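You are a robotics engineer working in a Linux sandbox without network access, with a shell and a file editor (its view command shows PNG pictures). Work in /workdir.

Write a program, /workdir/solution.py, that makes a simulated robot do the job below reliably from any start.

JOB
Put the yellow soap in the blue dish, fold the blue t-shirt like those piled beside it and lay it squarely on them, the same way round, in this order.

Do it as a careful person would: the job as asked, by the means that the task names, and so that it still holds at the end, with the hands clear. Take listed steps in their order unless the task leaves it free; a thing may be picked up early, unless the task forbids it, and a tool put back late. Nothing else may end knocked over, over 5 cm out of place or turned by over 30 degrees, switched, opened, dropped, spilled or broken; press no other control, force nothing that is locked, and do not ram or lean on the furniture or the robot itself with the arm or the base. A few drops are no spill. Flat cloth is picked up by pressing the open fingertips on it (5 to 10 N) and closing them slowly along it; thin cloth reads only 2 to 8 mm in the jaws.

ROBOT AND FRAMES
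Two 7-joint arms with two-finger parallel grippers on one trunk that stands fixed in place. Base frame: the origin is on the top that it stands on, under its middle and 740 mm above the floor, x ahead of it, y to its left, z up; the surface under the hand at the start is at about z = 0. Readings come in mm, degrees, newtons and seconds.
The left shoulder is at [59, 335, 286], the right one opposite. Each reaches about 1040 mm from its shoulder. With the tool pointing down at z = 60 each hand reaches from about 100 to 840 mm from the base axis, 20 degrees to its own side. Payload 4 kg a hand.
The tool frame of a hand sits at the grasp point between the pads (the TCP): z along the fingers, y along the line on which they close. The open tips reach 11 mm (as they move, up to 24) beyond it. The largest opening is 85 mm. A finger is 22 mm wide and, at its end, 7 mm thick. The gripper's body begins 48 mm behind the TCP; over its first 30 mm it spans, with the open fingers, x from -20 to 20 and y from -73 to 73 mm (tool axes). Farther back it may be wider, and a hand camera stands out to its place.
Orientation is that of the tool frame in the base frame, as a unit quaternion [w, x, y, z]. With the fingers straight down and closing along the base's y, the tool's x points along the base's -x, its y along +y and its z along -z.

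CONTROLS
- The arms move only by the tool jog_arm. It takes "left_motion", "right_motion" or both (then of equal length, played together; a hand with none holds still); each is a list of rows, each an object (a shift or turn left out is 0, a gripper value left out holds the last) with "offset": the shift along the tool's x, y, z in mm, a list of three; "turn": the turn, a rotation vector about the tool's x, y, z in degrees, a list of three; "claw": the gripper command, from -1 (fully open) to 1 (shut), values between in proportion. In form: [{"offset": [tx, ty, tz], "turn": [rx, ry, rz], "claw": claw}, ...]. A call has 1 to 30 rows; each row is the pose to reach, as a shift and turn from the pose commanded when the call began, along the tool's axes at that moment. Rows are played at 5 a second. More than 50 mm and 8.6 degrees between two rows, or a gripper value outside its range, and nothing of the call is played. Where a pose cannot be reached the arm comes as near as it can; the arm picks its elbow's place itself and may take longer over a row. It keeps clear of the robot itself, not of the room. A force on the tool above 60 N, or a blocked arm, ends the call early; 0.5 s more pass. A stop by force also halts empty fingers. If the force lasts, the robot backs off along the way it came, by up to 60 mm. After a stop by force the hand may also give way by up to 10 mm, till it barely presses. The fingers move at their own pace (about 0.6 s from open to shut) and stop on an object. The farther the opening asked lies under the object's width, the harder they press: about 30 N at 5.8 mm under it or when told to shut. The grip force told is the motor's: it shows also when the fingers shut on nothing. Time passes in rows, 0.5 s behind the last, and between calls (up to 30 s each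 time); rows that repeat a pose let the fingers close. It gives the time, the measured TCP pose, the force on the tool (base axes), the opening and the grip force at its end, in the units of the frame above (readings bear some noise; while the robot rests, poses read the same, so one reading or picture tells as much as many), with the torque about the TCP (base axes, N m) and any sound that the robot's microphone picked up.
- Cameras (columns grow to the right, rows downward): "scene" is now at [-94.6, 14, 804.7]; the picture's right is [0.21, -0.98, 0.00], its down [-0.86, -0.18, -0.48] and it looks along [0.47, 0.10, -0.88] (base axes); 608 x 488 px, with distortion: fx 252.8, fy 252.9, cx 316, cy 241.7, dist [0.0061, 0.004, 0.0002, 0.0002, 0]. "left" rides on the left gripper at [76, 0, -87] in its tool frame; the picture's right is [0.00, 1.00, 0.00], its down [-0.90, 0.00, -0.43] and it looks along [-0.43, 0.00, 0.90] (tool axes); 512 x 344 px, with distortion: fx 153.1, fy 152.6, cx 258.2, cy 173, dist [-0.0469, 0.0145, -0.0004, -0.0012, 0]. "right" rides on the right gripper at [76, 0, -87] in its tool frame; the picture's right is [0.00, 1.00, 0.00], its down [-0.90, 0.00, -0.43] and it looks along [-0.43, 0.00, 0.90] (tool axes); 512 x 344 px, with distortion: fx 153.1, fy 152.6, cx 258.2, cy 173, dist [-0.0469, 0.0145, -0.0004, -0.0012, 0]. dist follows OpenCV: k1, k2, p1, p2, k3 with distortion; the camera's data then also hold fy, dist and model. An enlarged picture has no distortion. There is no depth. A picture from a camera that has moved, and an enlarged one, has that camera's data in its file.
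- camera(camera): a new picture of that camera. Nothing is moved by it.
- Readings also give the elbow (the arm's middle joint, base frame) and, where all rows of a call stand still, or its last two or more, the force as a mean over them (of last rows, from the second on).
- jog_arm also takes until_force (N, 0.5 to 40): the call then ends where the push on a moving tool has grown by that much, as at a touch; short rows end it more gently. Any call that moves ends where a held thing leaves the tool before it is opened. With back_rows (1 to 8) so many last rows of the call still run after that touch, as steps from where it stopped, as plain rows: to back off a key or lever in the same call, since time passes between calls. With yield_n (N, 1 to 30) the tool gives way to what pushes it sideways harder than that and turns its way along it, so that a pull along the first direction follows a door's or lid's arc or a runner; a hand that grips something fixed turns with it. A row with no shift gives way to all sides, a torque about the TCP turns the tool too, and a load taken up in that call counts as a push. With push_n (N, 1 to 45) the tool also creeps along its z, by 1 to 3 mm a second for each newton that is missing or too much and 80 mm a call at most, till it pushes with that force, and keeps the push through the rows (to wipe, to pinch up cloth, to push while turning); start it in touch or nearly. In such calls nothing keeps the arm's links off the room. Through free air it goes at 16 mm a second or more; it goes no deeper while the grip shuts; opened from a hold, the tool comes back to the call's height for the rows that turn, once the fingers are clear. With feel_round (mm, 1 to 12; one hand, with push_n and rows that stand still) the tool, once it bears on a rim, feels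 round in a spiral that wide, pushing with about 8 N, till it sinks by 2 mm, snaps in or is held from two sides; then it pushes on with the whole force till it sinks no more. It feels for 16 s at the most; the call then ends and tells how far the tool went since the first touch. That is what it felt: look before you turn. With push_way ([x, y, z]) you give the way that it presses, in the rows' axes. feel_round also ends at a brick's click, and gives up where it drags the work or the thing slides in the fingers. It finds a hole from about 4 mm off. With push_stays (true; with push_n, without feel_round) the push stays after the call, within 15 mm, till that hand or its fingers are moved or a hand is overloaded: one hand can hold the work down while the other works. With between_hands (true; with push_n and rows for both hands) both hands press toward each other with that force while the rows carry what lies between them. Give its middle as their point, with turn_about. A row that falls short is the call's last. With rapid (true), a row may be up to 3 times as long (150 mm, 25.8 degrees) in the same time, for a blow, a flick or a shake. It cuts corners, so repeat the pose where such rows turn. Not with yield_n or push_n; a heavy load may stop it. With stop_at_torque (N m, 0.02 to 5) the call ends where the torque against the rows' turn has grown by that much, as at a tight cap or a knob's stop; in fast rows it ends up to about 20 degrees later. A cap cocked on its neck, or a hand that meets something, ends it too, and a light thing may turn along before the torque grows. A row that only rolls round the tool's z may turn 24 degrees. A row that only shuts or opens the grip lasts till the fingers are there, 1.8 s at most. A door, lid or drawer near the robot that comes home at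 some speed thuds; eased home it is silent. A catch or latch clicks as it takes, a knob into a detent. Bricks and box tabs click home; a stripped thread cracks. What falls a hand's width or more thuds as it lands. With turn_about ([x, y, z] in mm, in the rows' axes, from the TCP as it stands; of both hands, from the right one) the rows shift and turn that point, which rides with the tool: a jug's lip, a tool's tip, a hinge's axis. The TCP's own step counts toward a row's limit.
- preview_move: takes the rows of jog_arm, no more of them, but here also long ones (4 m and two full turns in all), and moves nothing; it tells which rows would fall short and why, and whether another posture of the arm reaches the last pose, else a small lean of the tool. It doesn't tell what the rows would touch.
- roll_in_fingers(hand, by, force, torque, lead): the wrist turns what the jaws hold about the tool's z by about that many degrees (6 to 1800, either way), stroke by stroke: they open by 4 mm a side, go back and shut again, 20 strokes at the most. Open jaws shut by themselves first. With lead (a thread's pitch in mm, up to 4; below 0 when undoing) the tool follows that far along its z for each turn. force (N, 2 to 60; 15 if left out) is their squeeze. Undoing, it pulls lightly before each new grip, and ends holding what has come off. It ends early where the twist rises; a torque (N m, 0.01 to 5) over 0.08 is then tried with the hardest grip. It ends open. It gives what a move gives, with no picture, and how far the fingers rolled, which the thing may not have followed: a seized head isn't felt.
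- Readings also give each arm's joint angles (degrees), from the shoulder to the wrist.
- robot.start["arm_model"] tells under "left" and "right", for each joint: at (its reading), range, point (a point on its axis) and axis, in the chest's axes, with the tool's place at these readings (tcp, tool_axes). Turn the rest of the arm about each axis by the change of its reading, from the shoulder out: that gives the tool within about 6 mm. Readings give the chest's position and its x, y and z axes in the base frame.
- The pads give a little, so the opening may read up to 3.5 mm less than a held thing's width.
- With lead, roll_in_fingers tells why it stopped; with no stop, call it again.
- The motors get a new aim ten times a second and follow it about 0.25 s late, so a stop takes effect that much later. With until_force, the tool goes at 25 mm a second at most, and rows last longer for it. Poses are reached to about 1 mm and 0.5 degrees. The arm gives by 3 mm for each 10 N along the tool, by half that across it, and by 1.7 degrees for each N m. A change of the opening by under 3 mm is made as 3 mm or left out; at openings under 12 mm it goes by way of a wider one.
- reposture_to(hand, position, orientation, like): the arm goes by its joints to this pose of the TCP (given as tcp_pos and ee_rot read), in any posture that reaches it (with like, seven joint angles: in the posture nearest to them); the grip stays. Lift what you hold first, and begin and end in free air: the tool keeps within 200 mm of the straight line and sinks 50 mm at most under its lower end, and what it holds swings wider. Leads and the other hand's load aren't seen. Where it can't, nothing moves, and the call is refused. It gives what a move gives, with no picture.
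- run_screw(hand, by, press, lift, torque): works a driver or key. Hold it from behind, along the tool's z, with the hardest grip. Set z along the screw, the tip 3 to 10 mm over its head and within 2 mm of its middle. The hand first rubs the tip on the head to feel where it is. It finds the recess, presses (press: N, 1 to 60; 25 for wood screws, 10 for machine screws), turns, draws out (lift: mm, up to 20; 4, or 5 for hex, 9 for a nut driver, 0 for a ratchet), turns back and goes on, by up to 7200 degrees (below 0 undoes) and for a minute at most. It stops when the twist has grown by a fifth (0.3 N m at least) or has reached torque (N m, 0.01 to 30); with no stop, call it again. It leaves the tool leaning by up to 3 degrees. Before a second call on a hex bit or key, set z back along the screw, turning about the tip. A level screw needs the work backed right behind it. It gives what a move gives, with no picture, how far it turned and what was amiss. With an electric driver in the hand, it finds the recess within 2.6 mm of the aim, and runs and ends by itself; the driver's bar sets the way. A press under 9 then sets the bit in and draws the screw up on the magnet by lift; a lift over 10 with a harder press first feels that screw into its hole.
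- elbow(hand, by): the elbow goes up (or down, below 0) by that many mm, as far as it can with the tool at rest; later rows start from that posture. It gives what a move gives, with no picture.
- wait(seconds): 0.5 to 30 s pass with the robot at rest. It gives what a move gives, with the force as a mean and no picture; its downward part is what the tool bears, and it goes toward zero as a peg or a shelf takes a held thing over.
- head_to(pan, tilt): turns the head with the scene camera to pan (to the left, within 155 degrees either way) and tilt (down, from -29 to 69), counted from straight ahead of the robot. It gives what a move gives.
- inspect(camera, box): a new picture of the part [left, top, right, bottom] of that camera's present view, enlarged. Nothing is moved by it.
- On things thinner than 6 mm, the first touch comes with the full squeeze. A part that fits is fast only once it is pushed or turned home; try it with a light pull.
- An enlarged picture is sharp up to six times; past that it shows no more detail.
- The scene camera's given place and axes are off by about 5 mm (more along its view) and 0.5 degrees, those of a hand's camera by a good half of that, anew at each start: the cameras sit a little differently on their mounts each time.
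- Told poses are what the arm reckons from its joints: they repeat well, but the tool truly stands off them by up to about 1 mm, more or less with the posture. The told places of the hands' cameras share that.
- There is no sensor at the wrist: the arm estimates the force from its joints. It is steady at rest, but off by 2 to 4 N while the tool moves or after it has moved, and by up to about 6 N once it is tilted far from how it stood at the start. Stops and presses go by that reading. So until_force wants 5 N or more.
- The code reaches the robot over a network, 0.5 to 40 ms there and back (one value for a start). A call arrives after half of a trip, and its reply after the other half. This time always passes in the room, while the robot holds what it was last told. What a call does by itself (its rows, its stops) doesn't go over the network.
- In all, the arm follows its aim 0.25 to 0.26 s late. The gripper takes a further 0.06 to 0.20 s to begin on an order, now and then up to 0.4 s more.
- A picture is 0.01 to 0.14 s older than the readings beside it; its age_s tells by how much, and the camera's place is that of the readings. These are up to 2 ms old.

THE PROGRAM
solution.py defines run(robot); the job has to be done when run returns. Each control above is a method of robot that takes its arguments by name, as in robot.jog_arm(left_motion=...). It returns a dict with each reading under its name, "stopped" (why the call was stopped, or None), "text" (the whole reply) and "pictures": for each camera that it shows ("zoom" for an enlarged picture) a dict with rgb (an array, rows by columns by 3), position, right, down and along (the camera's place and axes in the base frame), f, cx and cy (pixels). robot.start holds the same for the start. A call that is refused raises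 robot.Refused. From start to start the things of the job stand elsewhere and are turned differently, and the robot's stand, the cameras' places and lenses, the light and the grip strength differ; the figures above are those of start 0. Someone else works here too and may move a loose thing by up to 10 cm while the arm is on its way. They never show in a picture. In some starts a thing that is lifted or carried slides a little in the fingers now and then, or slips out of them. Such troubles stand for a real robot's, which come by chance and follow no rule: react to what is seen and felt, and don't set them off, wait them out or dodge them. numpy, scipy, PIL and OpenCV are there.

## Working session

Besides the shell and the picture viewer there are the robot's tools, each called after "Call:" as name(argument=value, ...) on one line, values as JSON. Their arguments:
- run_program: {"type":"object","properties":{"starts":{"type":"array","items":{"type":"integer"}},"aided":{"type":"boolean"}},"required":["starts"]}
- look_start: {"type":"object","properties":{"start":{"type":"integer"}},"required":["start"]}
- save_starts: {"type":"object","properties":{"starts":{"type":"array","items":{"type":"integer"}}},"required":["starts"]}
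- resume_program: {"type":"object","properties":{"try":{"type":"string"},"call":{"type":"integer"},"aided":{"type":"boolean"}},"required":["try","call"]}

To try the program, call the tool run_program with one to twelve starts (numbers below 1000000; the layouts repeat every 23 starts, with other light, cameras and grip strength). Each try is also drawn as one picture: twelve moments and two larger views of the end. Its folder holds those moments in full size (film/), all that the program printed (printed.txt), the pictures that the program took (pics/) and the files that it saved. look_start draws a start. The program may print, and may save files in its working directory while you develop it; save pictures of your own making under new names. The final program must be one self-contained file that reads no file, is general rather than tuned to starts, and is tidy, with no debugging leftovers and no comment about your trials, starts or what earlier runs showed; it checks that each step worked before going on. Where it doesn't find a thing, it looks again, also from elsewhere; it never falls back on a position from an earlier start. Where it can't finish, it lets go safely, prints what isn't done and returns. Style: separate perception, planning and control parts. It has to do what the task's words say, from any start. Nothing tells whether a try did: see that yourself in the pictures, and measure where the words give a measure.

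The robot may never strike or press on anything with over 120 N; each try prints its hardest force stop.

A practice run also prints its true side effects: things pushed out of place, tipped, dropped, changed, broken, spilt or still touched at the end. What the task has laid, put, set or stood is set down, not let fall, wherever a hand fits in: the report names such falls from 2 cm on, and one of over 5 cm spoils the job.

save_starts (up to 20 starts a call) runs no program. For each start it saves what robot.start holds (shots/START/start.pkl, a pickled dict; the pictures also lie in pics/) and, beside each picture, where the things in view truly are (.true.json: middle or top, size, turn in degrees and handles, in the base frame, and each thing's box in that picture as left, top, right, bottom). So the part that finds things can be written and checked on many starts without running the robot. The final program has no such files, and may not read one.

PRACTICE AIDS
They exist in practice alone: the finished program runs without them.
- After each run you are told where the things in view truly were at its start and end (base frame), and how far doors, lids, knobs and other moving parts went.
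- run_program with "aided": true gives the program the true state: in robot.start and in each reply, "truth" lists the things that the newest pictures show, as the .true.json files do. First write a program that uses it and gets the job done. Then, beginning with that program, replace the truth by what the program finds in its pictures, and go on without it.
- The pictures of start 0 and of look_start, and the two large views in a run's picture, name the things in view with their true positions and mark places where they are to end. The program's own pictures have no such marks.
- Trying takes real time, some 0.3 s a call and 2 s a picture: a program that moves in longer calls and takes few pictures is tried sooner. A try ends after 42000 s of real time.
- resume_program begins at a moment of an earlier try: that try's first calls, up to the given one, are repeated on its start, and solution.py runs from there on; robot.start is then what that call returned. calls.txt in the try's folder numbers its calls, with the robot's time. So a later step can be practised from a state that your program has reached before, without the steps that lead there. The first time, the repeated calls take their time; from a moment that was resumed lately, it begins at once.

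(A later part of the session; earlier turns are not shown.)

```bash
cd /workdir; cat solution.py | sed -n 860,1267p
```

```text
        return TopView({**picture, 'position': picture['position'] - error}, balls, height)

    def overview(self, height):
        """What the head's camera sees now, as a top view of the plane at this height."""
        return TopView(self.robot.camera(camera='scene')['pictures']['scene'], [], height, WHOLE_PICTURE)

    def row(self, hand, goal):
        start = self.pose(hand)
        back = start.rotation.inv()
        row = {'offset': back.apply(goal.position - start.position).tolist(),
               'turn': (back * goal.rotation).as_rotvec(degrees=True).tolist()}
        if goal.opening is not None:
            row['claw'] = float(np.clip(1 - 2 * goal.opening / FULL_OPENING, -1, 1))
        return row

    def move(self, paths, step=45.0, **options):
        """Take the hands along their paths together. Gives why they were stopped, or None."""
        rows = in_steps(self.poses(), paths, step)
        while count := len(next(iter(rows.values()))):
            count = math.ceil(count / math.ceil(count / MAX_ROWS))
            motions = {hand + '_motion': [self.row(hand, pose) for pose in rows[hand][:count]] for hand in rows}
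            self.readings = self.robot.jog_arm(**motions, **options)
            if self.readings['stopped']:
                return self.readings['stopped']
            miss = max(np.linalg.norm(self.pose(hand).position - rows[hand][count - 1].position) for hand in rows)
            if miss > 20 and 'push_n' not in options:
                return OUT_OF_REACH
            rows = in_steps(self.poses(), {hand: rows[hand][count:] for hand in rows}, 49.0, 8.5)
        return None

    def must_move(self, paths, step=45.0):
        if stopped := self.move(paths, step):
            raise Failure(stopped)

    def lift_clear(self):
        """Raise the hands that are low, straight up."""
        for _ in range(3):
            low = {hand: [pose.shifted((TRAVEL_HEIGHT - pose.position[2]) * UP)]
                   for hand, pose in self.poses().items() if pose.position[2] < TRAVEL_HEIGHT - 15}
            if low:
                self.move(low)

    def take_posture(self, hand, pose, joints):
        if np.abs(self.joints()[hand] - joints).max() > POSTURE_TOLERANCE:
            x, y, z, w = pose.rotation.as_quat().tolist()
            with contextlib.suppress(self.robot.Refused):
                self.readings = self.robot.reposture_to(hand=hand, position=pose.position.tolist(),
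                                                        orientation=[w, x, y, z], like=joints.tolist())

    def travel(self, hand, trip, sweep):
        """Take one hand through the air to the start of its sweep. Tells whether it is ready to follow it."""
        now, goal = self.pose(hand), sweep.path[0]
        if np.linalg.norm(now.position - goal.position) > 3 or now.angle_to(goal) > 2:
            self.take_posture(hand, trip.path[0], trip.joints[0])
            self.move({hand: trip.path + [goal]}, 49.0)
        self.take_posture(hand, goal, sweep.joints[0])
        ahead = self.arms[hand].sweep(self.joints()[hand], sweep.path)
        return (np.linalg.norm(self.pose(hand).position - goal.position) < 8
                and ahead is not None and ahead.room > min(sweep.room - SAFE_ROOM, 0))

    def approach(self, paths, may_flip=True):
        """Bring the hands to the starts of their paths, a hand without one to rest."""
        count = len(next(iter(paths.values())))
        paths = {hand: paths.get(hand) or [rest_pose(self.arms[hand])] * count for hand in HANDS}
        self.lift_clear()
        sweeps, room = choose_postures(self.arms, self.joints(), paths, may_flip)
        if room < -10:
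            raise Failure('the arms cannot reach there')
        for attempt in range(3):
            trips, way = choose_trips(self.arms, self.joints(), self.poses(), sweeps)
            if attempt or way < min(SAFE_ROOM, room - 5):
                self.withdraw()
                trips, _ = choose_trips(self.arms, self.joints(), self.poses(), sweeps)
            if all(self.travel(hand, trip, sweeps[hand]) for hand, trip in trips.items()):
                return
        raise Failure('the arms found no way there')

    def withdraw(self):
        """Take both hands to their places of rest."""
        self.lift_clear()
        paths = {hand: [rest_pose(self.arms[hand])] for hand in HANDS}
        sweeps, _ = choose_postures(self.arms, self.joints(), paths, may_flip=False)
        if sweeps is None:
            raise Failure('the arms cannot reach their places of rest')
        for hand, trip in choose_trips(self.arms, self.joints(), self.poses(), sweeps)[0].items():
            self.travel(hand, trip, sweeps[hand])

    def look(self, hand, spot, distance, height, facing=None):
        """A top view of the plane at this height, from this far above the spot."""
        self.approach({hand: [camera_pose(self.arms[hand], spot, height + distance, facing)]}, may_flip=False)
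        return self.view(hand, height)

    def feel_down(self, hand, depth, step=4.0):
        """Lower the hand by this much at most. Tells whether it met something."""
        return self.move({hand: [self.pose(hand).shifted(-depth * UP)]}, step, until_force=6) is not None

    def let_go(self, hands=HANDS, opening=60.0):
        """Open the fingers where they are, and go up."""
        self.move({hand: [self.pose(hand).shifted(0, max(opening, self.opening(hand)))] * 2 for hand in hands})
        self.lift_clear()

    def set_down(self):
        """Lower whatever a hand still holds until it rests, and let go of it."""
        holding = [hand for hand in HANDS if self.opening(hand) > 1.0 and self.readings[hand + '_finger_force'] > 1.5]
        if holding:
            depth = min(self.pose(hand).position[2] for hand in holding) - 30
            self.move({hand: [self.pose(hand).shifted(-max(depth, 0) * UP)] for hand in holding}, 5.0, until_force=6)
            self.let_go(holding)

    def stage(self, paths, name):
        """The poses of this stage of a move of cloth, with the fingers in the order in which they are now."""
        stages = {hand: getattr(path, name) for hand, path in paths.items()}
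        return {hand: [pose.flipped() for pose in poses] if poses[0].angle_to(self.pose(hand)) > 90 else poses
                for hand, poses in stages.items()}

    def holds_cloth(self, hand):
        return 1.0 < self.opening(hand) < 25.0

    def reach_cloth(self, paths):
        """Bring the fingertips down on the cloth."""
        self.approach({hand: path.outline() for hand, path in paths.items()})
        self.must_move(self.stage(paths, 'reach'), 30.0)

    def take_cloth(self, paths):
        """Pinch the cloth and lift it a little. Unless every hand then has a good hold, all let go again."""
        self.move(self.stage(paths, 'pinch'), push_n=PINCH_PRESS)
        if all(map(self.holds_cloth, paths)):
            self.carry(self.stage(paths, 'lift'))
        if all(map(self.holds_cloth, paths)):
            return True
        self.let_go(paths)
        return False

    def put_cloth(self, paths):
        self.carry(self.stage(paths, 'carry'))
        if any(map(self.holds_cloth, paths)):
            self.move(self.stage(paths, 'release'), 25.0)
        else:
            self.let_go(paths)

    def move_cloth(self, paths):
        self.reach_cloth(paths)
        if self.take_cloth(paths):
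            self.put_cloth(paths)

    def carry(self, paths):
        """Follow the paths for as long as a hand holds the cloth, leaving out poses that cannot be reached."""
        while stopped := self.move(paths, 35.0):
            holding = [hand for hand in paths if self.holds_cloth(hand)]
            if not holding:
                return
            if len(holding) == len(paths) and stopped != OUT_OF_REACH:
                raise Failure(stopped)
            done = 1 + np.argmin([np.linalg.norm(pose.position - self.pose(holding[0]).position)
                                  for pose in paths[holding[0]]])
            if done == len(paths[holding[0]]):
                return
            paths = {hand: path[done:] for hand, path in paths.items()}

    def slide_cloth(self, paths):
        """Press the open fingertips on the cloth, and take it along over the table."""
        self.reach_cloth(paths)
        self.move(self.stage(paths, 'carry'), push_n=TURN_PRESS)
        self.lift_clear()


# ======================================================================== the job

LOOKOUTS = ((340, 470), (320, 0), (340, -470), (180, 640), (430, 230), (430, -230), (180, -640))
LOOKOUT_HEIGHT, LOOKING_REACH, PILE_DISTANCE = 500.0, 520.0, 350.0
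LARGEST_CAMERA_ERROR = 15.0
TRIES = 4


def hand_for(spot):
    return 'left' if spot[1] > 180 else 'right'


class Job:
    def __init__(self, robot):
        self.rig = Rig(robot)
        self.survey = []
        self.pile = self.cloth = self.shirt_yaw = self.hem_line = None

    # ------------------------------------------------------------ looking

    def leads(self, find, height, hint):
        """Places worth a close look: the hint, then what pictures from high up show, the earlier ones first."""
        if hint is not None:
            yield hint
        fresh = (self.look_out(np.array([*spot, 0.0])) for spot in LOOKOUTS)
        for view in itertools.chain(list(self.survey), fresh):
            if sighting := find(view.at(height)):
                yield sighting.box.origin

    def look_out(self, spot):
        self.survey.insert(0, self.rig.look(hand_for(spot), spot, LOOKOUT_HEIGHT, 0.0))
        return self.survey[0]

    def viewer(self, spot):
        """The hand to look at the spot with: the one whose camera is calibrated, if it can get there."""
        return next((hand for hand in self.rig.camera_errors
                     if np.linalg.norm(flat(spot - self.rig.arms[hand].shoulder)) < LOOKING_REACH), hand_for(spot))

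    def locate(self, name, find, height, distance, hint=None, facing=None):
        """See the whole thing from right above it."""
        for spot in self.leads(find, height, hint):
            for attempt in range(3):
                try:
                    view = self.rig.look(self.viewer(spot), spot, distance * (1 + 0.07 * attempt), height, facing)
                except Failure:
                    break
                if (sighting := find(view)) is None:
                    break
                if sighting.patch.whole and np.linalg.norm(sighting.box.origin - flat(spot)) < 0.25 * distance:
                    return sighting
                spot = sighting.box.origin
        raise Failure(f'the {name} was not found')

    def locate_pile(self):
        height = self.pile.top if self.pile else PILE_GUESS
        sighting = self.locate('pile', find_pile, height - PILE_EDGE, PILE_DISTANCE, self.pile and self.pile.origin)
        self.pile = replace(sighting.box, top=height)
        return sighting

    def locate_cloth(self, height, distance, hint=None, facing=0.0):
        self.cloth = self.locate('blue t-shirt', find_cloth, height, distance, hint, facing)
        return self.cloth.patch

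    def measure_pile(self):
        """Find the pile, and feel how high it is."""
        sighting = self.locate_pile()
        hand, spot = hand_for(self.pile.origin), self.pile.point(0.2 * self.pile.length, 0)
        above = fingertip_pose(spot + (PILE_GUESS + 45) * UP, np.cross(spot - self.rig.arms[hand].shoulder, UP), 0)
        self.rig.approach({hand: [above.shifted(60 * UP), above]})
        self.rig.must_move({hand: [replace(self.rig.pose(hand), position=above.position)]})
        if not self.rig.feel_down(hand, PILE_GUESS + 40):
            raise Failure('the top of the pile was not felt')
        top = self.rig.pose(hand).position[2] - above.position[2] + PILE_GUESS + 45
        self.pile = replace((find_pile(sighting.view.at(top - PILE_EDGE)) or sighting).box, top=top)

    def calibrate_camera(self):
        """Two looks at the pile, the hand turned opposite ways, disagree by twice the error in the camera's place."""
        spot, hand = self.pile.origin, hand_for(self.pile.origin)
        outward = azimuth(spot - self.rig.arms[hand].shoulder)
        with contextlib.suppress(Failure):
            first, second = (find_pile(self.rig.look(hand, spot, PILE_DISTANCE, self.pile.top - PILE_EDGE, facing))
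                             for facing in (outward + 90, outward - 90))
            if first and second and first.patch.whole and second.patch.whole:
                error = (second.box.origin - first.box.origin) / 2
                if np.linalg.norm(error) < LARGEST_CAMERA_ERROR:
                    self.rig.camera_errors[hand] = self.rig.pose(hand).rotation.inv().apply(error)

    # ------------------------------------------------------------ the soap

    def put_soap_in_dish(self):
        self.measure_pile()
        self.calibrate_camera()
        dish_spot = soap_spot = None
        for _ in range(TRIES + 2):
            dish = self.locate('dish', find_dish, DISH_TOP, 210, dish_spot)
            if soap_lies_in(dish):
                return
            if nearby := find_soap(dish.view.at(SOAP_TOP)):
                soap_spot = nearby.box.origin
            soap = self.locate('soap', find_soap, SOAP_TOP, 200, soap_spot).box
            dish_spot, soap_spot = dish.box.origin, soap.origin
            hand = hand_for(soap.origin)
            outward = azimuth(dish_spot - self.rig.arms[hand].shoulder)
            dish = dish.box.facing(outward + np.clip(wrap(azimuth(dish_spot - soap_spot) - outward), -45, 45))
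            if soap := self.pick_soap(hand, soap.facing(outward + wrap(dish.yaw - outward) / 2), dish):
                self.place_soap(hand, soap, dish)
        raise Failure('the soap did not come to lie in the dish')

    def pick_soap(self, hand, soap, dish):
        """Gives where the bar lay, if it is now in the fingers."""
        rig = self.rig
        rig.approach({hand: [camera_pose(rig.arms[hand], soap.origin, 210, soap.yaw)]}, may_flip=False)
        rig.must_move({hand: [camera_pose(rig.arms[hand], soap.origin, 175, soap.yaw)] * 2})
        again = find_soap(rig.view(hand, SOAP_TOP))
        if again is None or not again.patch.whole or abs(wrap(again.box.yaw - soap.yaw, 180)) > 30:
            return None
        soap = again.box.facing(soap.yaw)
        opening = min(soap.width + (12 if dish.outside(soap.origin) < 10 else 24), FULL_OPENING)
        rig.must_move({hand: [replace(soap_hold(soap, height, soap.width), opening=opening) for height in (70, 48)]})
        rig.feel_down(hand, 48 - SOAP_GRIP_HEIGHT)
        rig.move({hand: [rig.pose(hand).shifted(0, 0)] * 2})
        if not 0.5 * soap.width < rig.opening(hand) < soap.width + 8:
            rig.let_go([hand], opening)
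            return None
        return soap

    def place_soap(self, hand, soap, dish):
        """Carry the bar low, see that the dish is still there, and feel the bar down into it, or else back."""
        rig, width = self.rig, self.rig.opening(hand)
        gripped = rig.pose(hand).position[2] - soap_hold(soap, 0, width).position[2]
        high = gripped + soap_lift(soap, dish, self.pile)
        short_of_dish = soap_hold(dish, high, width).shifted(-(CAMERA_OFFSET[0] + 5) * dish.along)
        if not rig.move({hand: [soap_hold(soap, high, width), short_of_dish, short_of_dish]}, 30.0):
            goal = dish if dish_is_at(rig.view(hand, DISH_TOP), dish) else soap
            rig.move({hand: [soap_hold(goal, high, width), soap_hold(goal, gripped + 32, width)]}, 25.0)
        if rig.opening(hand) > width - 10:
            rig.feel_down(hand, rig.pose(hand).position[2] - soap_hold(dish, 2, width).position[2], 3.0)
        rig.let_go([hand], width + 9)

    # ------------------------------------------------------------ the shirt

    def fold_shirt(self):
        self.fold_sides()
        self.fold_hem()

    def fold_sides(self):
        """Fold both sides in, to the pile's width. The first fold also draws the shirt in between the arms."""
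        outline = self.locate_cloth(3, 540).outline
        yaw = mirror_axis(outline)
        left, right = (side_edge(outline, Frame(np.zeros(3), yaw), side) for side in (1, -1))
        body = Frame((left.origin + right.origin) / 2, left.yaw + wrap(right.yaw - left.yaw) / 2)
        self.shirt_yaw, self.hem_line = body.yaw, body.origin[0]
        neck = body.point(body.local(outline)[:, 0].min(), 0)
        first = -1 if neck[1] > 0 else 1
        flap = body.local(left.origin)[1] - self.pile.width / 2 - CREASE_ALLOWANCE
        self.fold_side(first, flap, first * 10 - neck[1])
        self.fold_side(-first, flap, 0.0)

    def fold_side(self, side, flap, drag):
        """Fold in a flap this wide, having drawn the shirt to the left by `drag`."""
        def edge_on(which):
            edge = side_edge(self.cloth.patch.outline, Frame(np.zeros(3), self.shirt_yaw), which)
            return Frame(edge.point(-self.pile.length, 0), edge.yaw)

        near, far = edge_on(side), edge_on(-side)
        remaining, skew = far.local(near.origin)[1] - side * flap, wrap(near.yaw - far.yaw)
        goal = far.origin[1] + drag
        for _ in range(TRIES):
            outline, far = self.cloth.patch.outline, edge_on(-side)
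            shift = np.array([0, goal - far.origin[1] if drag else 0, 0])
            corner, cuff = find_hem_corner(outline, self.shirt_yaw, side), find_cuff(outline, self.shirt_yaw, side)
            paths = plan_side_fold(corner, cuff, Frame(far.point(0, remaining), far.yaw + skew), side, shift)
            if not paths:
                return
            self.rig.move_cloth(paths)
            self.locate_cloth(6, 540, far.point(0, remaining / 2) + shift)
        raise Failure('a side of the shirt did not stay folded')

    def fold_hem(self):
        """Fold the strip in half. The head's camera tells how it swings as it is drawn ahead, before the fold."""
        for _ in range(TRIES):
            strip, outline = fit_box(self.cloth.patch, self.shirt_yaw), self.cloth.patch.outline
            paths = plan_hem_fold(strip, outline)
            self.rig.reach_cloth(paths)
            before = self.rig.overview(8)
            if self.rig.take_cloth(paths):
                self.rig.put_cloth(plan_hem_fold(strip, outline, find_swing(before, self.rig.overview(8), strip)))
            outline = self.locate_cloth(12, 380, strip.point(-strip.length / 8, 0)).outline
            self.shirt_yaw = strip.yaw
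            if np.ptp(strip.local(outline)[:, 0]) < 1.4 * self.pile.length:
                return
        raise Failure('the hem did not stay folded')

    def pile_shirt(self):
        self.turn_packet()
        pile = self.lay_packet()
        if fault := find_fault(self.cloth, pile):
            raise Failure(fault)

    def turn_packet(self):
        """Turn the folded shirt on the table, so that its folded edge faces the robot."""
        hand = OTHER[hand_for(self.pile.origin)]
        packet = fit_packet(self.cloth.patch, self.shirt_yaw)
        goal = np.array([self.hem_line - packet.length / 2 - 10, 100 * np.sign(self.pile.origin[1]), 0])
        angle = -SIDE[hand] * 180 - packet.yaw
        for _ in range(TRIES):
            self.rig.slide_cloth({hand: plan_turn(packet, goal, angle)})
            packet = fit_packet(self.locate_cloth(12, 380, goal), -0.1 * angle)
            angle, self.shirt_yaw = -packet.yaw, packet.yaw
            if abs(angle) < 15 and np.linalg.norm(packet.origin - goal) < 40:
                return
        raise Failure('the folded shirt could not be turned')

    def lay_packet(self):
        """Take the folded shirt over to the pile. Gives the last sighting of the bare pile."""
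        for _ in range(TRIES):
            pile = self.locate_pile()
            packet, outline = fit_packet(self.cloth.patch, self.shirt_yaw), self.cloth.patch.outline
            self.rig.move_cloth({hand: plan_lay(self.rig.arms, hand, packet, outline, self.pile) for hand in HANDS})
            self.locate_cloth(self.pile.top + 16, 330, self.pile.origin, facing=None)
            if self.pile.outside(self.cloth.box.origin) < 0:
                return pile
            left_behind = fit_packet(self.locate_cloth(12, 380, packet.origin), packet.yaw)
            if np.linalg.norm(left_behind.origin - packet.origin) > 50:
                raise Failure('the folded shirt slipped out on the way')
        raise Failure('the folded shirt could not be gripped')


def run(robot):
    job = Job(robot)
    steps = [('putting the soap in the dish', job.put_soap_in_dish), ('folding the t-shirt', job.fold_shirt),
             ('laying the t-shirt squarely on the pile', job.pile_shirt)]
    try:
        while steps:
            steps[0][1]()
            steps.pop(0)
    except (Failure, robot.Refused) as why:
        print(f"Not done: {', '.join(name for name, _ in steps)} ({why}).")
    finally:
        for tidy_up in (job.rig.set_down, job.rig.withdraw):
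            with contextlib.suppress(Failure, robot.Refused):
                tidy_up()
```

```bash
cd /workdir; diff <(awk '{print $4}' runs/024_start21/calls.txt) <(awk '{print $4}' runs/024_start22/calls.txt); ls runs/024_start21 runs/024_start21/pics; cat dev/chk2.py; cat dev/fin.py
```

```text
2d1
< reposture_to
3a3
> reposture_to
7d6
< reposture_to
8a8
> reposture_to
32,34d31
< camera
< jog_arm
< camera
42,44d38
< camera
< jog_arm
< jog_arm
46,48d39
< jog_arm
< jog_arm
< reposture_to
runs/024_start21:
calls.txt
film
film.png
pics
printed.txt
solution.py

runs/024_start21/pics:
000_left.json
000_left.png
000_right.json
000_right.png
000_scene.json
000_scene.png
009_left.json
009_left.png
013_left.json
013_left.png
024_left.json
024_left.png
030_left.json
030_left.png
034_left.json
034_left.png
036_left.json
036_left.png
039_left.json
039_left.png
043_left.json
043_left.png
045_left.json
045_left.png
049_left.json
049_left.png
055_left.json
055_left.png
064_left.json
064_left.png
067_left.json
067_left.png
085_left.json
085_left.png
103_left.json
103_left.png
111_scene.json
111_scene.png
114_scene.json
114_scene.png
122_left.json
122_left.png
138_left.json
138_left.png
141_left.json
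141_left.png
161_left.json
161_left.png
"""chk2.py RUN starts: find_fault on the saved pictures (works for unaided runs too)"""
import sys, glob, json, pickle
sys.path.insert(0,'/workdir/dev')
exec(open('/workdir/src/a_geometry.py').read()+open('/workdir/src/b_perception.py').read()+open('/workdir/dev/extra.py').read())
r=lambda x: np.round(x).astype(int).tolist()
def load(f):
    p=json.load(open(f[:-3]+'json')); p['rgb']=cv2.imread(f)[:,:,::-1].copy(); return p
def last_views(run,s):
    fs=[f for f in sorted(glob.glob(f'/workdir/runs/{run}_start{s}/pics/*.png')) if f.endswith(('left.png','right.png')) and '/000_' not in f]
    shirt=find_cloth(TopView(load(fs[-1]),[],57))
    for f in fs[::-1][1:]:
        pile=find_pile(TopView(load(f),[],31))
        if pile and pile.patch.whole: return shirt,pile
if __name__=='__main__':
  for s in sys.argv[2:]:
    shirt,pile=last_views(sys.argv[1],s); b=fit_packet(shirt.patch,pile.box.yaw); o=shirt.patch.outline
    E=pile.box.extents(pile.patch.outline); low,high=pile.box.extents(o)-E
    print(s,'pile',r(E[1]-E[0]),'low',r(low),'high',r(high),'size',r(high-low),'fit',r([b.length,b.width]),r([b.length-pile.box.length,b.width-pile.box.width]),'yaw',r(b.yaw-pile.box.yaw),'stick',r(b.outside(o[b.local(o)[:,0]>-b.length/2]).max()),find_fault(shirt,pile))
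"""fin.py RUN starts: the last picture of each try as a top view in the frame of the pile as last seen"""
import sys; sys.path.insert(0,'/workdir/dev')
from chk2 import last_views
from cl import *
ims=[]; size,rad=380,170
for s in sys.argv[2:]:
    shirt,pile=last_views(sys.argv[1],s); im,px=crop(shirt.view.picture,pile.box.origin,pile.box.yaw,57,rad,size/2/rad); im=cv2.resize(im,(size,size))
    g=im.astype(np.float32); m=np.percentile(g[size//3:2*size//3,size//3:2*size//3,1],70); im=np.clip(255*(g/m*0.8)**1.6,0,255).astype(np.uint8)
    for q in pile.patch.outline[::4]: cv2.circle(im,px(np.r_[q,0]),0,(0,255,0),-1)
    cv2.putText(im,s,(2,14),0,.5,(255,255,0)); ims.append(im)
while len(ims)%4: ims.append(ims[0]*0)
cv2.imwrite('/workdir/dev/m.png',np.vstack([np.hstack(ims[i:i+4]) for i in range(0,len(ims),4)])[:,:,::-1])
```

```bash
cd /workdir; python - <<'E'
import cv2, numpy as np
ims=[cv2.imread(f'runs/024_start21/pics/{n}_left.png') for n in ('030','034','036','039','043','045','049','055')]
for im,n in zip(ims,('030','034','036','039','043','045','049','055')): cv2.putText(im,n,(4,18),0,.6,(0,255,255),2)
ims.append(ims[0]*0)
cv2.imwrite('dev/m.png',np.vstack([np.hstack(ims[i:i+3]) for i in (0,3,6)]))
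E
python dev/chk2.py 024 20 21 22 46 48 51 53 57 58 59 60 63
```

```text
20 pile [232, 212] low [-12, 0] high [11, 7] size [23, 7] fit [245, 211] [16, 3] yaw 0 stick 6 None
21 pile [240, 216] low [-9, -7] high [2, -3] size [11, 4] fit [240, 210] [3, -2] yaw 2 stick 6 None
22 pile [234, 213] low [-9, 1] high [6, 10] size [15, 9] fit [239, 214] [8, 5] yaw -1 stick 5 None
46 pile [233, 213] low [-8, 1] high [11, 4] size [18, 3] fit [241, 207] [11, -2] yaw -2 stick 8 None
48 pile [239, 216] low [-9, -10] high [6, 7] size [15, 17] fit [242, 221] [6, 10] yaw 0 stick 6 None
51 pile [232, 213] low [-10, -5] high [15, -2] size [25, 2] fit [244, 206] [15, -3] yaw 2 stick 7 None
53 pile [232, 210] low [-13, -1] high [2, 0] size [15, 1] fit [238, 200] [9, -6] yaw 1 stick 7 None
57 pile [233, 214] low [-9, -4] high [4, -3] size [13, 1] fit [234, 208] [4, -2] yaw 2 stick 4 None
58 pile [232, 209] low [-10, -12] high [1, 1] size [11, 13] fit [231, 209] [2, 5] yaw 4 stick 8 None
59 pile [242, 217] low [-9, -12] high [5, 4] size [14, 16] fit [245, 221] [7, 8] yaw 0 stick 7 None
60 pile [234, 212] low [-6, -6] high [8, 8] size [13, 14] fit [240, 213] [9, 5] yaw -2 stick 8 None
63 pile [239, 218] low [0, -11] high [8, 3] size [8, 14] fit [244, 214] [8, 1] yaw -1 stick 16 a part of it sticks out
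```

View /workdir/dev/m.png

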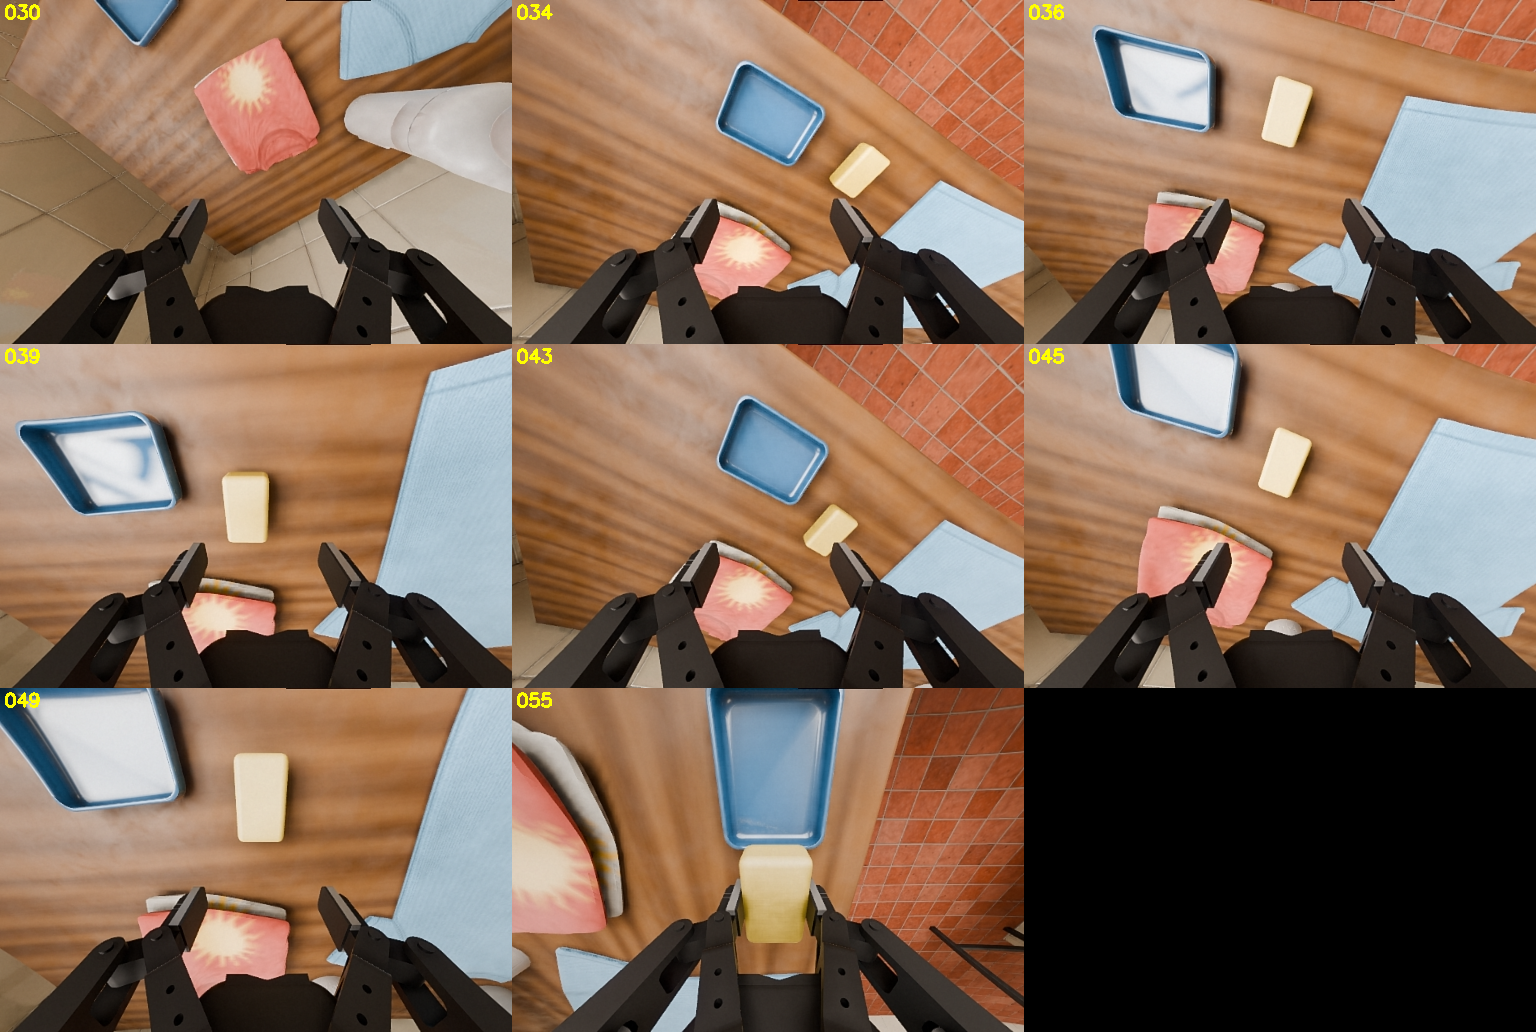

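Call:
run_program(starts=[70,72,73,75,77,78,79,84,85,86,87,88], aided=false)

```text
start 70: the program ran to its end; ended at 355 s after 121 calls; force stops 0; side effects: none; picture: runs/025_start70/film.png
truly, at the start (base frame, mm): yellow soap middle [456.0, 457.0, 15.0], turned 105.0 degrees; stain soap dish top [495.0, 570.0, 4.0], turned 90.0 degrees; blue t-shirt middle [301.0, 69.0, 2.0], its own corners (two of the hem, then the upper outer ends) [[547.0, 270.0, 2.0], [573.0, -94.0, 3.0], [194.0, -213.0, 3.0], [155.0, 334.0, 3.0]], the middle of its top edge [78.0, 54.0, 2.0], 100% lying open; blue dish middle [495.0, 570.0, 11.0], turned 90.0 degrees; folded red t-shirt middle [230.0, 545.0, 31.0], turned 98.0 degrees; folded white t-shirt middle [228.0, 548.0, 10.0], turned 96.0 degrees
truly, at the end (base frame, mm): yellow soap middle [496.0, 569.0, 19.0], turned -180.0 degrees; stain soap dish top [495.0, 570.0, 4.0], turned 90.0 degrees; blue t-shirt middle [244.0, 547.0, 57.0], its own corners (two of the hem, then the upper outer ends) [[142.0, 469.0, 51.0], [163.0, 578.0, 45.0], [190.0, 508.0, 60.0], [203.0, 584.0, 60.0]], the middle of its top edge [114.0, 527.0, 43.0], 27% lying open; folded red t-shirt middle [230.0, 545.0, 31.0], turned 98.0 degrees; blue dish middle [495.0, 570.0, 11.0], turned 90.0 degrees; folded white t-shirt middle [228.0, 548.0, 10.0], turned 96.0 degrees

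start 72: the program ran to its end; ended at 336 s after 121 calls; force stops 0; side effects: none; picture: runs/025_start72/film.png
truly, at the start (base frame, mm): yellow soap middle [528.0, 432.0, 15.0], turned 123.0 degrees; stain soap dish top [495.0, 570.0, 4.0], turned 90.0 degrees; blue t-shirt middle [301.0, 69.0, 2.0], its own corners (two of the hem, then the upper outer ends) [[547.0, 270.0, 2.0], [573.0, -94.0, 3.0], [194.0, -213.0, 3.0], [155.0, 334.0, 3.0]], the middle of its top edge [78.0, 54.0, 2.0], 100% lying open; blue dish middle [495.0, 570.0, 11.0], turned 90.0 degrees; folded red t-shirt middle [264.0, 534.0, 31.0], turned 68.0 degrees; folded white t-shirt middle [269.0, 538.0, 10.0], turned 66.0 degrees
truly, at the end (base frame, mm): yellow soap middle [494.0, 571.0, 19.0], turned -180.0 degrees; stain soap dish top [495.0, 570.0, 4.0], turned 90.0 degrees; blue t-shirt middle [264.0, 536.0, 56.0], its own corners (two of the hem, then the upper outer ends) [[140.0, 515.0, 46.0], [197.0, 638.0, 46.0], [201.0, 520.0, 72.0], [230.0, 573.0, 46.0]], the middle of its top edge [153.0, 593.0, 37.0], 29% lying open; folded red t-shirt middle [264.0, 534.0, 31.0], turned 68.0 degrees; folded white t-shirt middle [269.0, 538.0, 10.0], turned 66.0 degrees; blue dish middle [495.0, 570.0, 11.0], turned 90.0 degrees

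start 73: the program ran to its end; ended at 337 s after 123 calls; force stops 0; side effects: none; picture: runs/025_start73/film.png
truly, at the start (base frame, mm): yellow soap middle [401.0, 341.0, 15.0], turned 95.0 degrees; stain soap dish top [495.0, 570.0, 4.0], turned 90.0 degrees; blue t-shirt middle [301.0, 69.0, 2.0], its own corners (two of the hem, then the upper outer ends) [[547.0, 270.0, 2.0], [573.0, -94.0, 3.0], [194.0, -213.0, 3.0], [155.0, 334.0, 3.0]], the middle of its top edge [78.0, 54.0, 2.0], 100% lying open; blue dish middle [495.0, 570.0, 11.0], turned 90.0 degrees; folded red t-shirt middle [231.0, 537.0, 31.0], turned 82.0 degrees; folded white t-shirt middle [234.0, 552.0, 10.0], turned 79.0 degrees
truly, at the end (base frame, mm): yellow soap middle [493.0, 572.0, 19.0], turned 180.0 degrees; stain soap dish top [494.0, 570.0, 4.0], turned 90.0 degrees; blue t-shirt middle [234.0, 535.0, 55.0], its own corners (two of the hem, then the upper outer ends) [[104.0, 466.0, 44.0], [141.0, 610.0, 49.0], [184.0, 507.0, 61.0], [189.0, 564.0, 56.0]], the middle of its top edge [116.0, 562.0, 43.0], 29% lying open; folded red t-shirt middle [231.0, 537.0, 31.0], turned 82.0 degrees; blue dish middle [494.0, 570.0, 11.0], turned 90.0 degrees; folded white t-shirt middle [234.0, 552.0, 10.0], turned 79.0 degrees
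Not done: laying the t-shirt squarely on the pile (a part of it sticks out).

start 75: the program ran to its end; ended at 352 s after 121 calls; force stops 0; side effects: none; picture: runs/025_start75/film.png
truly, at the start (base frame, mm): yellow soap middle [501.0, 337.0, 15.0], turned 95.0 degrees; stain soap dish top [495.0, 570.0, 4.0], turned 90.0 degrees; blue t-shirt middle [301.0, 69.0, 2.0], its own corners (two of the hem, then the upper outer ends) [[547.0, 269.0, 2.0], [573.0, -94.0, 3.0], [193.0, -213.0, 3.0], [155.0, 334.0, 3.0]], the middle of its top edge [78.0, 54.0, 2.0], 100% lying open; blue dish middle [495.0, 570.0, 11.0], turned 90.0 degrees; folded red t-shirt middle [268.0, 514.0, 31.0], turned 75.0 degrees; folded white t-shirt middle [272.0, 524.0, 10.0], turned 72.0 degrees
truly, at the end (base frame, mm): yellow soap middle [496.0, 568.0, 19.0], turned 180.0 degrees; stain soap dish top [495.0, 570.0, 4.0], turned 90.0 degrees; blue t-shirt middle [275.0, 509.0, 56.0], its own corners (two of the hem, then the upper outer ends) [[157.0, 460.0, 61.0], [194.0, 605.0, 48.0], [217.0, 494.0, 59.0], [243.0, 566.0, 53.0]], the middle of its top edge [151.0, 532.0, 43.0], 28% lying open; folded red t-shirt middle [268.0, 514.0, 31.0], turned 75.0 degrees; folded white t-shirt middle [272.0, 524.0, 10.0], turned 72.0 degrees; blue dish middle [495.0, 570.0, 11.0], turned 90.0 degrees

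start 77: the program ran to its end; ended at 349 s after 121 calls; force stops 0; side effects: none; picture: runs/025_start77/film.png
truly, at the start (base frame, mm): yellow soap middle [451.0, 337.0, 15.0], turned 118.0 degrees; stain soap dish top [495.0, 570.0, 4.0], turned 90.0 degrees; blue t-shirt middle [301.0, 69.0, 2.0], its own corners (two of the hem, then the upper outer ends) [[547.0, 269.0, 2.0], [573.0, -94.0, 3.0], [193.0, -213.0, 3.0], [155.0, 334.0, 3.0]], the middle of its top edge [78.0, 54.0, 2.0], 100% lying open; blue dish middle [495.0, 570.0, 11.0], turned 90.0 degrees; folded red t-shirt middle [261.0, 531.0, 31.0], turned 104.0 degrees; folded white t-shirt middle [259.0, 533.0, 10.0], turned 101.0 degrees
truly, at the end (base frame, mm): yellow soap middle [496.0, 569.0, 19.0], turned -180.0 degrees; stain soap dish top [495.0, 570.0, 4.0], turned 90.0 degrees; blue t-shirt middle [270.0, 531.0, 56.0], its own corners (two of the hem, then the upper outer ends) [[193.0, 434.0, 43.0], [165.0, 562.0, 46.0], [222.0, 487.0, 70.0], [219.0, 561.0, 59.0]], the middle of its top edge [145.0, 493.0, 40.0], 28% lying open; folded red t-shirt middle [261.0, 531.0, 31.0], turned 104.0 degrees; folded white t-shirt middle [259.0, 533.0, 10.0], turned 101.0 degrees; blue dish middle [495.0, 570.0, 11.0], turned 90.0 degrees

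start 78: the program ran to its end; ended at 344 s after 122 calls; force stops 0; side effects: none; picture: runs/025_start78/film.png
truly, at the start (base frame, mm): yellow soap middle [403.0, 355.0, 15.0], turned 93.0 degrees; stain soap dish top [495.0, 570.0, 4.0], turned 90.0 degrees; blue t-shirt middle [301.0, 69.0, 2.0], its own corners (two of the hem, then the upper outer ends) [[547.0, 270.0, 2.0], [573.0, -94.0, 3.0], [194.0, -213.0, 3.0], [155.0, 334.0, 3.0]], the middle of its top edge [78.0, 54.0, 2.0], 100% lying open; blue dish middle [495.0, 570.0, 11.0], turned 90.0 degrees; folded red t-shirt middle [249.0, 512.0, 31.0], turned 86.0 degrees; folded white t-shirt middle [251.0, 524.0, 10.0], turned 84.0 degrees
truly, at the end (base frame, mm): yellow soap middle [498.0, 566.0, 19.0], turned -180.0 degrees; stain soap dish top [496.0, 570.0, 4.0], turned 90.0 degrees; blue t-shirt middle [259.0, 506.0, 55.0], its own corners (two of the hem, then the upper outer ends) [[157.0, 429.0, 45.0], [184.0, 570.0, 45.0], [201.0, 473.0, 64.0], [216.0, 538.0, 46.0]], the middle of its top edge [125.0, 520.0, 37.0], 30% lying open; folded red t-shirt middle [249.0, 512.0, 31.0], turned 86.0 degrees; folded white t-shirt middle [251.0, 524.0, 10.0], turned 84.0 degrees; blue dish middle [496.0, 570.0, 11.0], turned 90.0 degrees

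start 79: the program ran to its end; ended at 347 s after 122 calls; force stops 0; side effects: none; picture: runs/025_start79/film.png
truly, at the start (base frame, mm): yellow soap middle [436.0, 415.0, 15.0], turned 83.0 degrees; stain soap dish top [495.0, 570.0, 4.0], turned 90.0 degrees; blue t-shirt middle [301.0, 69.0, 2.0], its own corners (two of the hem, then the upper outer ends) [[547.0, 269.0, 2.0], [573.0, -94.0, 3.0], [193.0, -213.0, 3.0], [155.0, 334.0, 3.0]], the middle of its top edge [78.0, 54.0, 2.0], 100% lying open; blue dish middle [495.0, 570.0, 11.0], turned 90.0 degrees; folded red t-shirt middle [210.0, 531.0, 31.0], turned 91.0 degrees; folded white t-shirt middle [212.0, 539.0, 10.0], turned 88.0 degrees
truly, at the end (base frame, mm): yellow soap middle [497.0, 566.0, 19.0], turned -180.0 degrees; stain soap dish top [496.0, 570.0, 4.0], turned 90.0 degrees; blue t-shirt middle [219.0, 533.0, 57.0], its own corners (two of the hem, then the upper outer ends) [[105.0, 474.0, 50.0], [137.0, 568.0, 51.0], [171.0, 508.0, 60.0], [149.0, 555.0, 62.0]], the middle of its top edge [94.0, 549.0, 43.0], 28% lying open; blue dish middle [496.0, 570.0, 11.0], turned 90.0 degrees; folded red t-shirt middle [210.0, 531.0, 31.0], turned 91.0 degrees; folded white t-shirt middle [212.0, 539.0, 10.0], turned 88.0 degrees

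start 84: the program ran to its end; ended at 333 s after 121 calls; force stops 0; side effects: none; picture: runs/025_start84/film.png
truly, at the start (base frame, mm): yellow soap middle [362.0, 315.0, 15.0], turned 124.0 degrees; stain soap dish top [495.0, 570.0, 4.0], turned 90.0 degrees; blue t-shirt middle [301.0, 69.0, 2.0], its own corners (two of the hem, then the upper outer ends) [[547.0, 269.0, 2.0], [573.0, -94.0, 3.0], [193.0, -213.0, 3.0], [155.0, 334.0, 3.0]], the middle of its top edge [78.0, 54.0, 2.0], 100% lying open; folded red t-shirt middle [268.0, 560.0, 31.0], turned 70.0 degrees; blue dish middle [495.0, 570.0, 11.0], turned 90.0 degrees; folded white t-shirt middle [272.0, 565.0, 10.0], turned 67.0 degrees
truly, at the end (base frame, mm): yellow soap middle [498.0, 568.0, 19.0], turned -179.0 degrees; stain soap dish top [496.0, 570.0, 4.0], turned 90.0 degrees; blue t-shirt middle [280.0, 558.0, 56.0], its own corners (two of the hem, then the upper outer ends) [[159.0, 562.0, 46.0], [222.0, 668.0, 46.0], [221.0, 554.0, 73.0], [247.0, 612.0, 51.0]], the middle of its top edge [159.0, 598.0, 43.0], 28% lying open; folded red t-shirt middle [268.0, 560.0, 31.0], turned 70.0 degrees; blue dish middle [496.0, 570.0, 11.0], turned 90.0 degrees; folded white t-shirt middle [272.0, 565.0, 10.0], turned 67.0 degrees

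start 85: the program ran to its end; ended at 355 s after 121 calls; force stops 0; side effects: none; picture: runs/025_start85/film.png
truly, at the start (base frame, mm): yellow soap middle [478.0, 393.0, 15.0], turned 86.0 degrees; stain soap dish top [495.0, 570.0, 4.0], turned 90.0 degrees; blue t-shirt middle [301.0, 69.0, 2.0], its own corners (two of the hem, then the upper outer ends) [[547.0, 270.0, 2.0], [573.0, -94.0, 3.0], [194.0, -213.0, 3.0], [155.0, 334.0, 3.0]], the middle of its top edge [78.0, 54.0, 2.0], 100% lying open; blue dish middle [495.0, 570.0, 11.0], turned 90.0 degrees; folded red t-shirt middle [227.0, 518.0, 31.0], turned 84.0 degrees; folded white t-shirt middle [230.0, 531.0, 10.0], turned 81.0 degrees
truly, at the end (base frame, mm): yellow soap middle [493.0, 571.0, 19.0], turned -180.0 degrees; stain soap dish top [493.0, 570.0, 4.0], turned 90.0 degrees; blue t-shirt middle [229.0, 513.0, 56.0], its own corners (two of the hem, then the upper outer ends) [[115.0, 465.0, 44.0], [154.0, 591.0, 44.0], [174.0, 485.0, 62.0], [173.0, 550.0, 49.0]], the middle of its top edge [103.0, 530.0, 35.0], 28% lying open; folded red t-shirt middle [227.0, 518.0, 31.0], turned 84.0 degrees; blue dish middle [493.0, 570.0, 11.0], turned 90.0 degrees; folded white t-shirt middle [230.0, 531.0, 10.0], turned 81.0 degrees

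start 86: the program ran to its end; ended at 352 s after 123 calls; force stops 0; side effects: none; picture: runs/025_start86/film.png
truly, at the start (base frame, mm): yellow soap middle [522.0, 422.0, 15.0], turned 103.0 degrees; stain soap dish top [495.0, 570.0, 4.0], turned 90.0 degrees; blue t-shirt middle [301.0, 69.0, 2.0], its own corners (two of the hem, then the upper outer ends) [[547.0, 270.0, 2.0], [573.0, -94.0, 3.0], [194.0, -213.0, 3.0], [155.0, 334.0, 3.0]], the middle of its top edge [78.0, 54.0, 2.0], 100% lying open; folded red t-shirt middle [246.0, 552.0, 31.0], turned 113.0 degrees; blue dish middle [495.0, 570.0, 11.0], turned 90.0 degrees; folded white t-shirt middle [244.0, 558.0, 10.0], turned 111.0 degrees
truly, at the end (base frame, mm): yellow soap middle [496.0, 570.0, 19.0], turned 180.0 degrees; stain soap dish top [495.0, 570.0, 4.0], turned 90.0 degrees; blue t-shirt middle [261.0, 557.0, 57.0], its own corners (two of the hem, then the upper outer ends) [[204.0, 448.0, 50.0], [153.0, 577.0, 46.0], [209.0, 513.0, 68.0], [201.0, 572.0, 50.0]], the middle of its top edge [136.0, 505.0, 42.0], 30% lying open; folded red t-shirt middle [246.0, 552.0, 31.0], turned 113.0 degrees; blue dish middle [495.0, 570.0, 11.0], turned 90.0 degrees; folded white t-shirt middle [244.0, 558.0, 10.0], turned 111.0 degrees

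start 87: the program ran to its end; ended at 348 s after 121 calls; force stops 0; side effects: none; picture: runs/025_start87/film.png
truly, at the start (base frame, mm): yellow soap middle [520.0, 395.0, 15.0], turned 102.0 degrees; stain soap dish top [495.0, 570.0, 4.0], turned 90.0 degrees; blue t-shirt middle [301.0, 69.0, 2.0], its own corners (two of the hem, then the upper outer ends) [[547.0, 269.0, 2.0], [573.0, -94.0, 3.0], [193.0, -213.0, 3.0], [155.0, 334.0, 3.0]], the middle of its top edge [78.0, 54.0, 2.0], 100% lying open; blue dish middle [495.0, 570.0, 11.0], turned 90.0 degrees; folded red t-shirt middle [238.0, 541.0, 31.0], turned 101.0 degrees; folded white t-shirt middle [235.0, 543.0, 10.0], turned 98.0 degrees
truly, at the end (base frame, mm): yellow soap middle [496.0, 570.0, 19.0], turned -180.0 degrees; stain soap dish top [495.0, 570.0, 4.0], turned 90.0 degrees; blue t-shirt middle [256.0, 537.0, 57.0], its own corners (two of the hem, then the upper outer ends) [[159.0, 485.0, 48.0], [166.0, 553.0, 47.0], [209.0, 493.0, 62.0], [206.0, 583.0, 57.0]], the middle of its top edge [132.0, 485.0, 43.0], 26% lying open; folded red t-shirt middle [238.0, 541.0, 31.0], turned 101.0 degrees; blue dish middle [495.0, 570.0, 11.0], turned 90.0 degrees; folded white t-shirt middle [235.0, 543.0, 10.0], turned 98.0 degrees

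start 88: the program ran to its end; ended at 367 s after 123 calls; force stops 0; side effects: none; picture: runs/025_start88/film.png
truly, at the start (base frame, mm): yellow soap middle [530.0, 360.0, 15.0], turned 65.0 degrees; stain soap dish top [495.0, 570.0, 4.0], turned 90.0 degrees; blue t-shirt middle [301.0, 69.0, 2.0], its own corners (two of the hem, then the upper outer ends) [[547.0, 270.0, 2.0], [573.0, -94.0, 3.0], [194.0, -213.0, 3.0], [155.0, 334.0, 3.0]], the middle of its top edge [78.0, 54.0, 2.0], 100% lying open; folded red t-shirt middle [248.0, 544.0, 31.0], turned 105.0 degrees; blue dish middle [495.0, 570.0, 11.0], turned 90.0 degrees; folded white t-shirt middle [246.0, 546.0, 10.0], turned 103.0 degrees
truly, at the end (base frame, mm): yellow soap middle [501.0, 565.0, 19.0], turned -180.0 degrees; stain soap dish top [498.0, 570.0, 4.0], turned 90.0 degrees; blue t-shirt middle [268.0, 549.0, 55.0], its own corners (two of the hem, then the upper outer ends) [[174.0, 457.0, 50.0], [161.0, 581.0, 46.0], [236.0, 494.0, 62.0], [217.0, 581.0, 53.0]], the middle of its top edge [145.0, 511.0, 43.0], 28% lying open; folded red t-shirt middle [248.0, 544.0, 31.0], turned 105.0 degrees; blue dish middle [498.0, 570.0, 11.0], turned 90.0 degrees; folded white t-shirt middle [246.0, 546.0, 10.0], turned 103.0 degrees
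```

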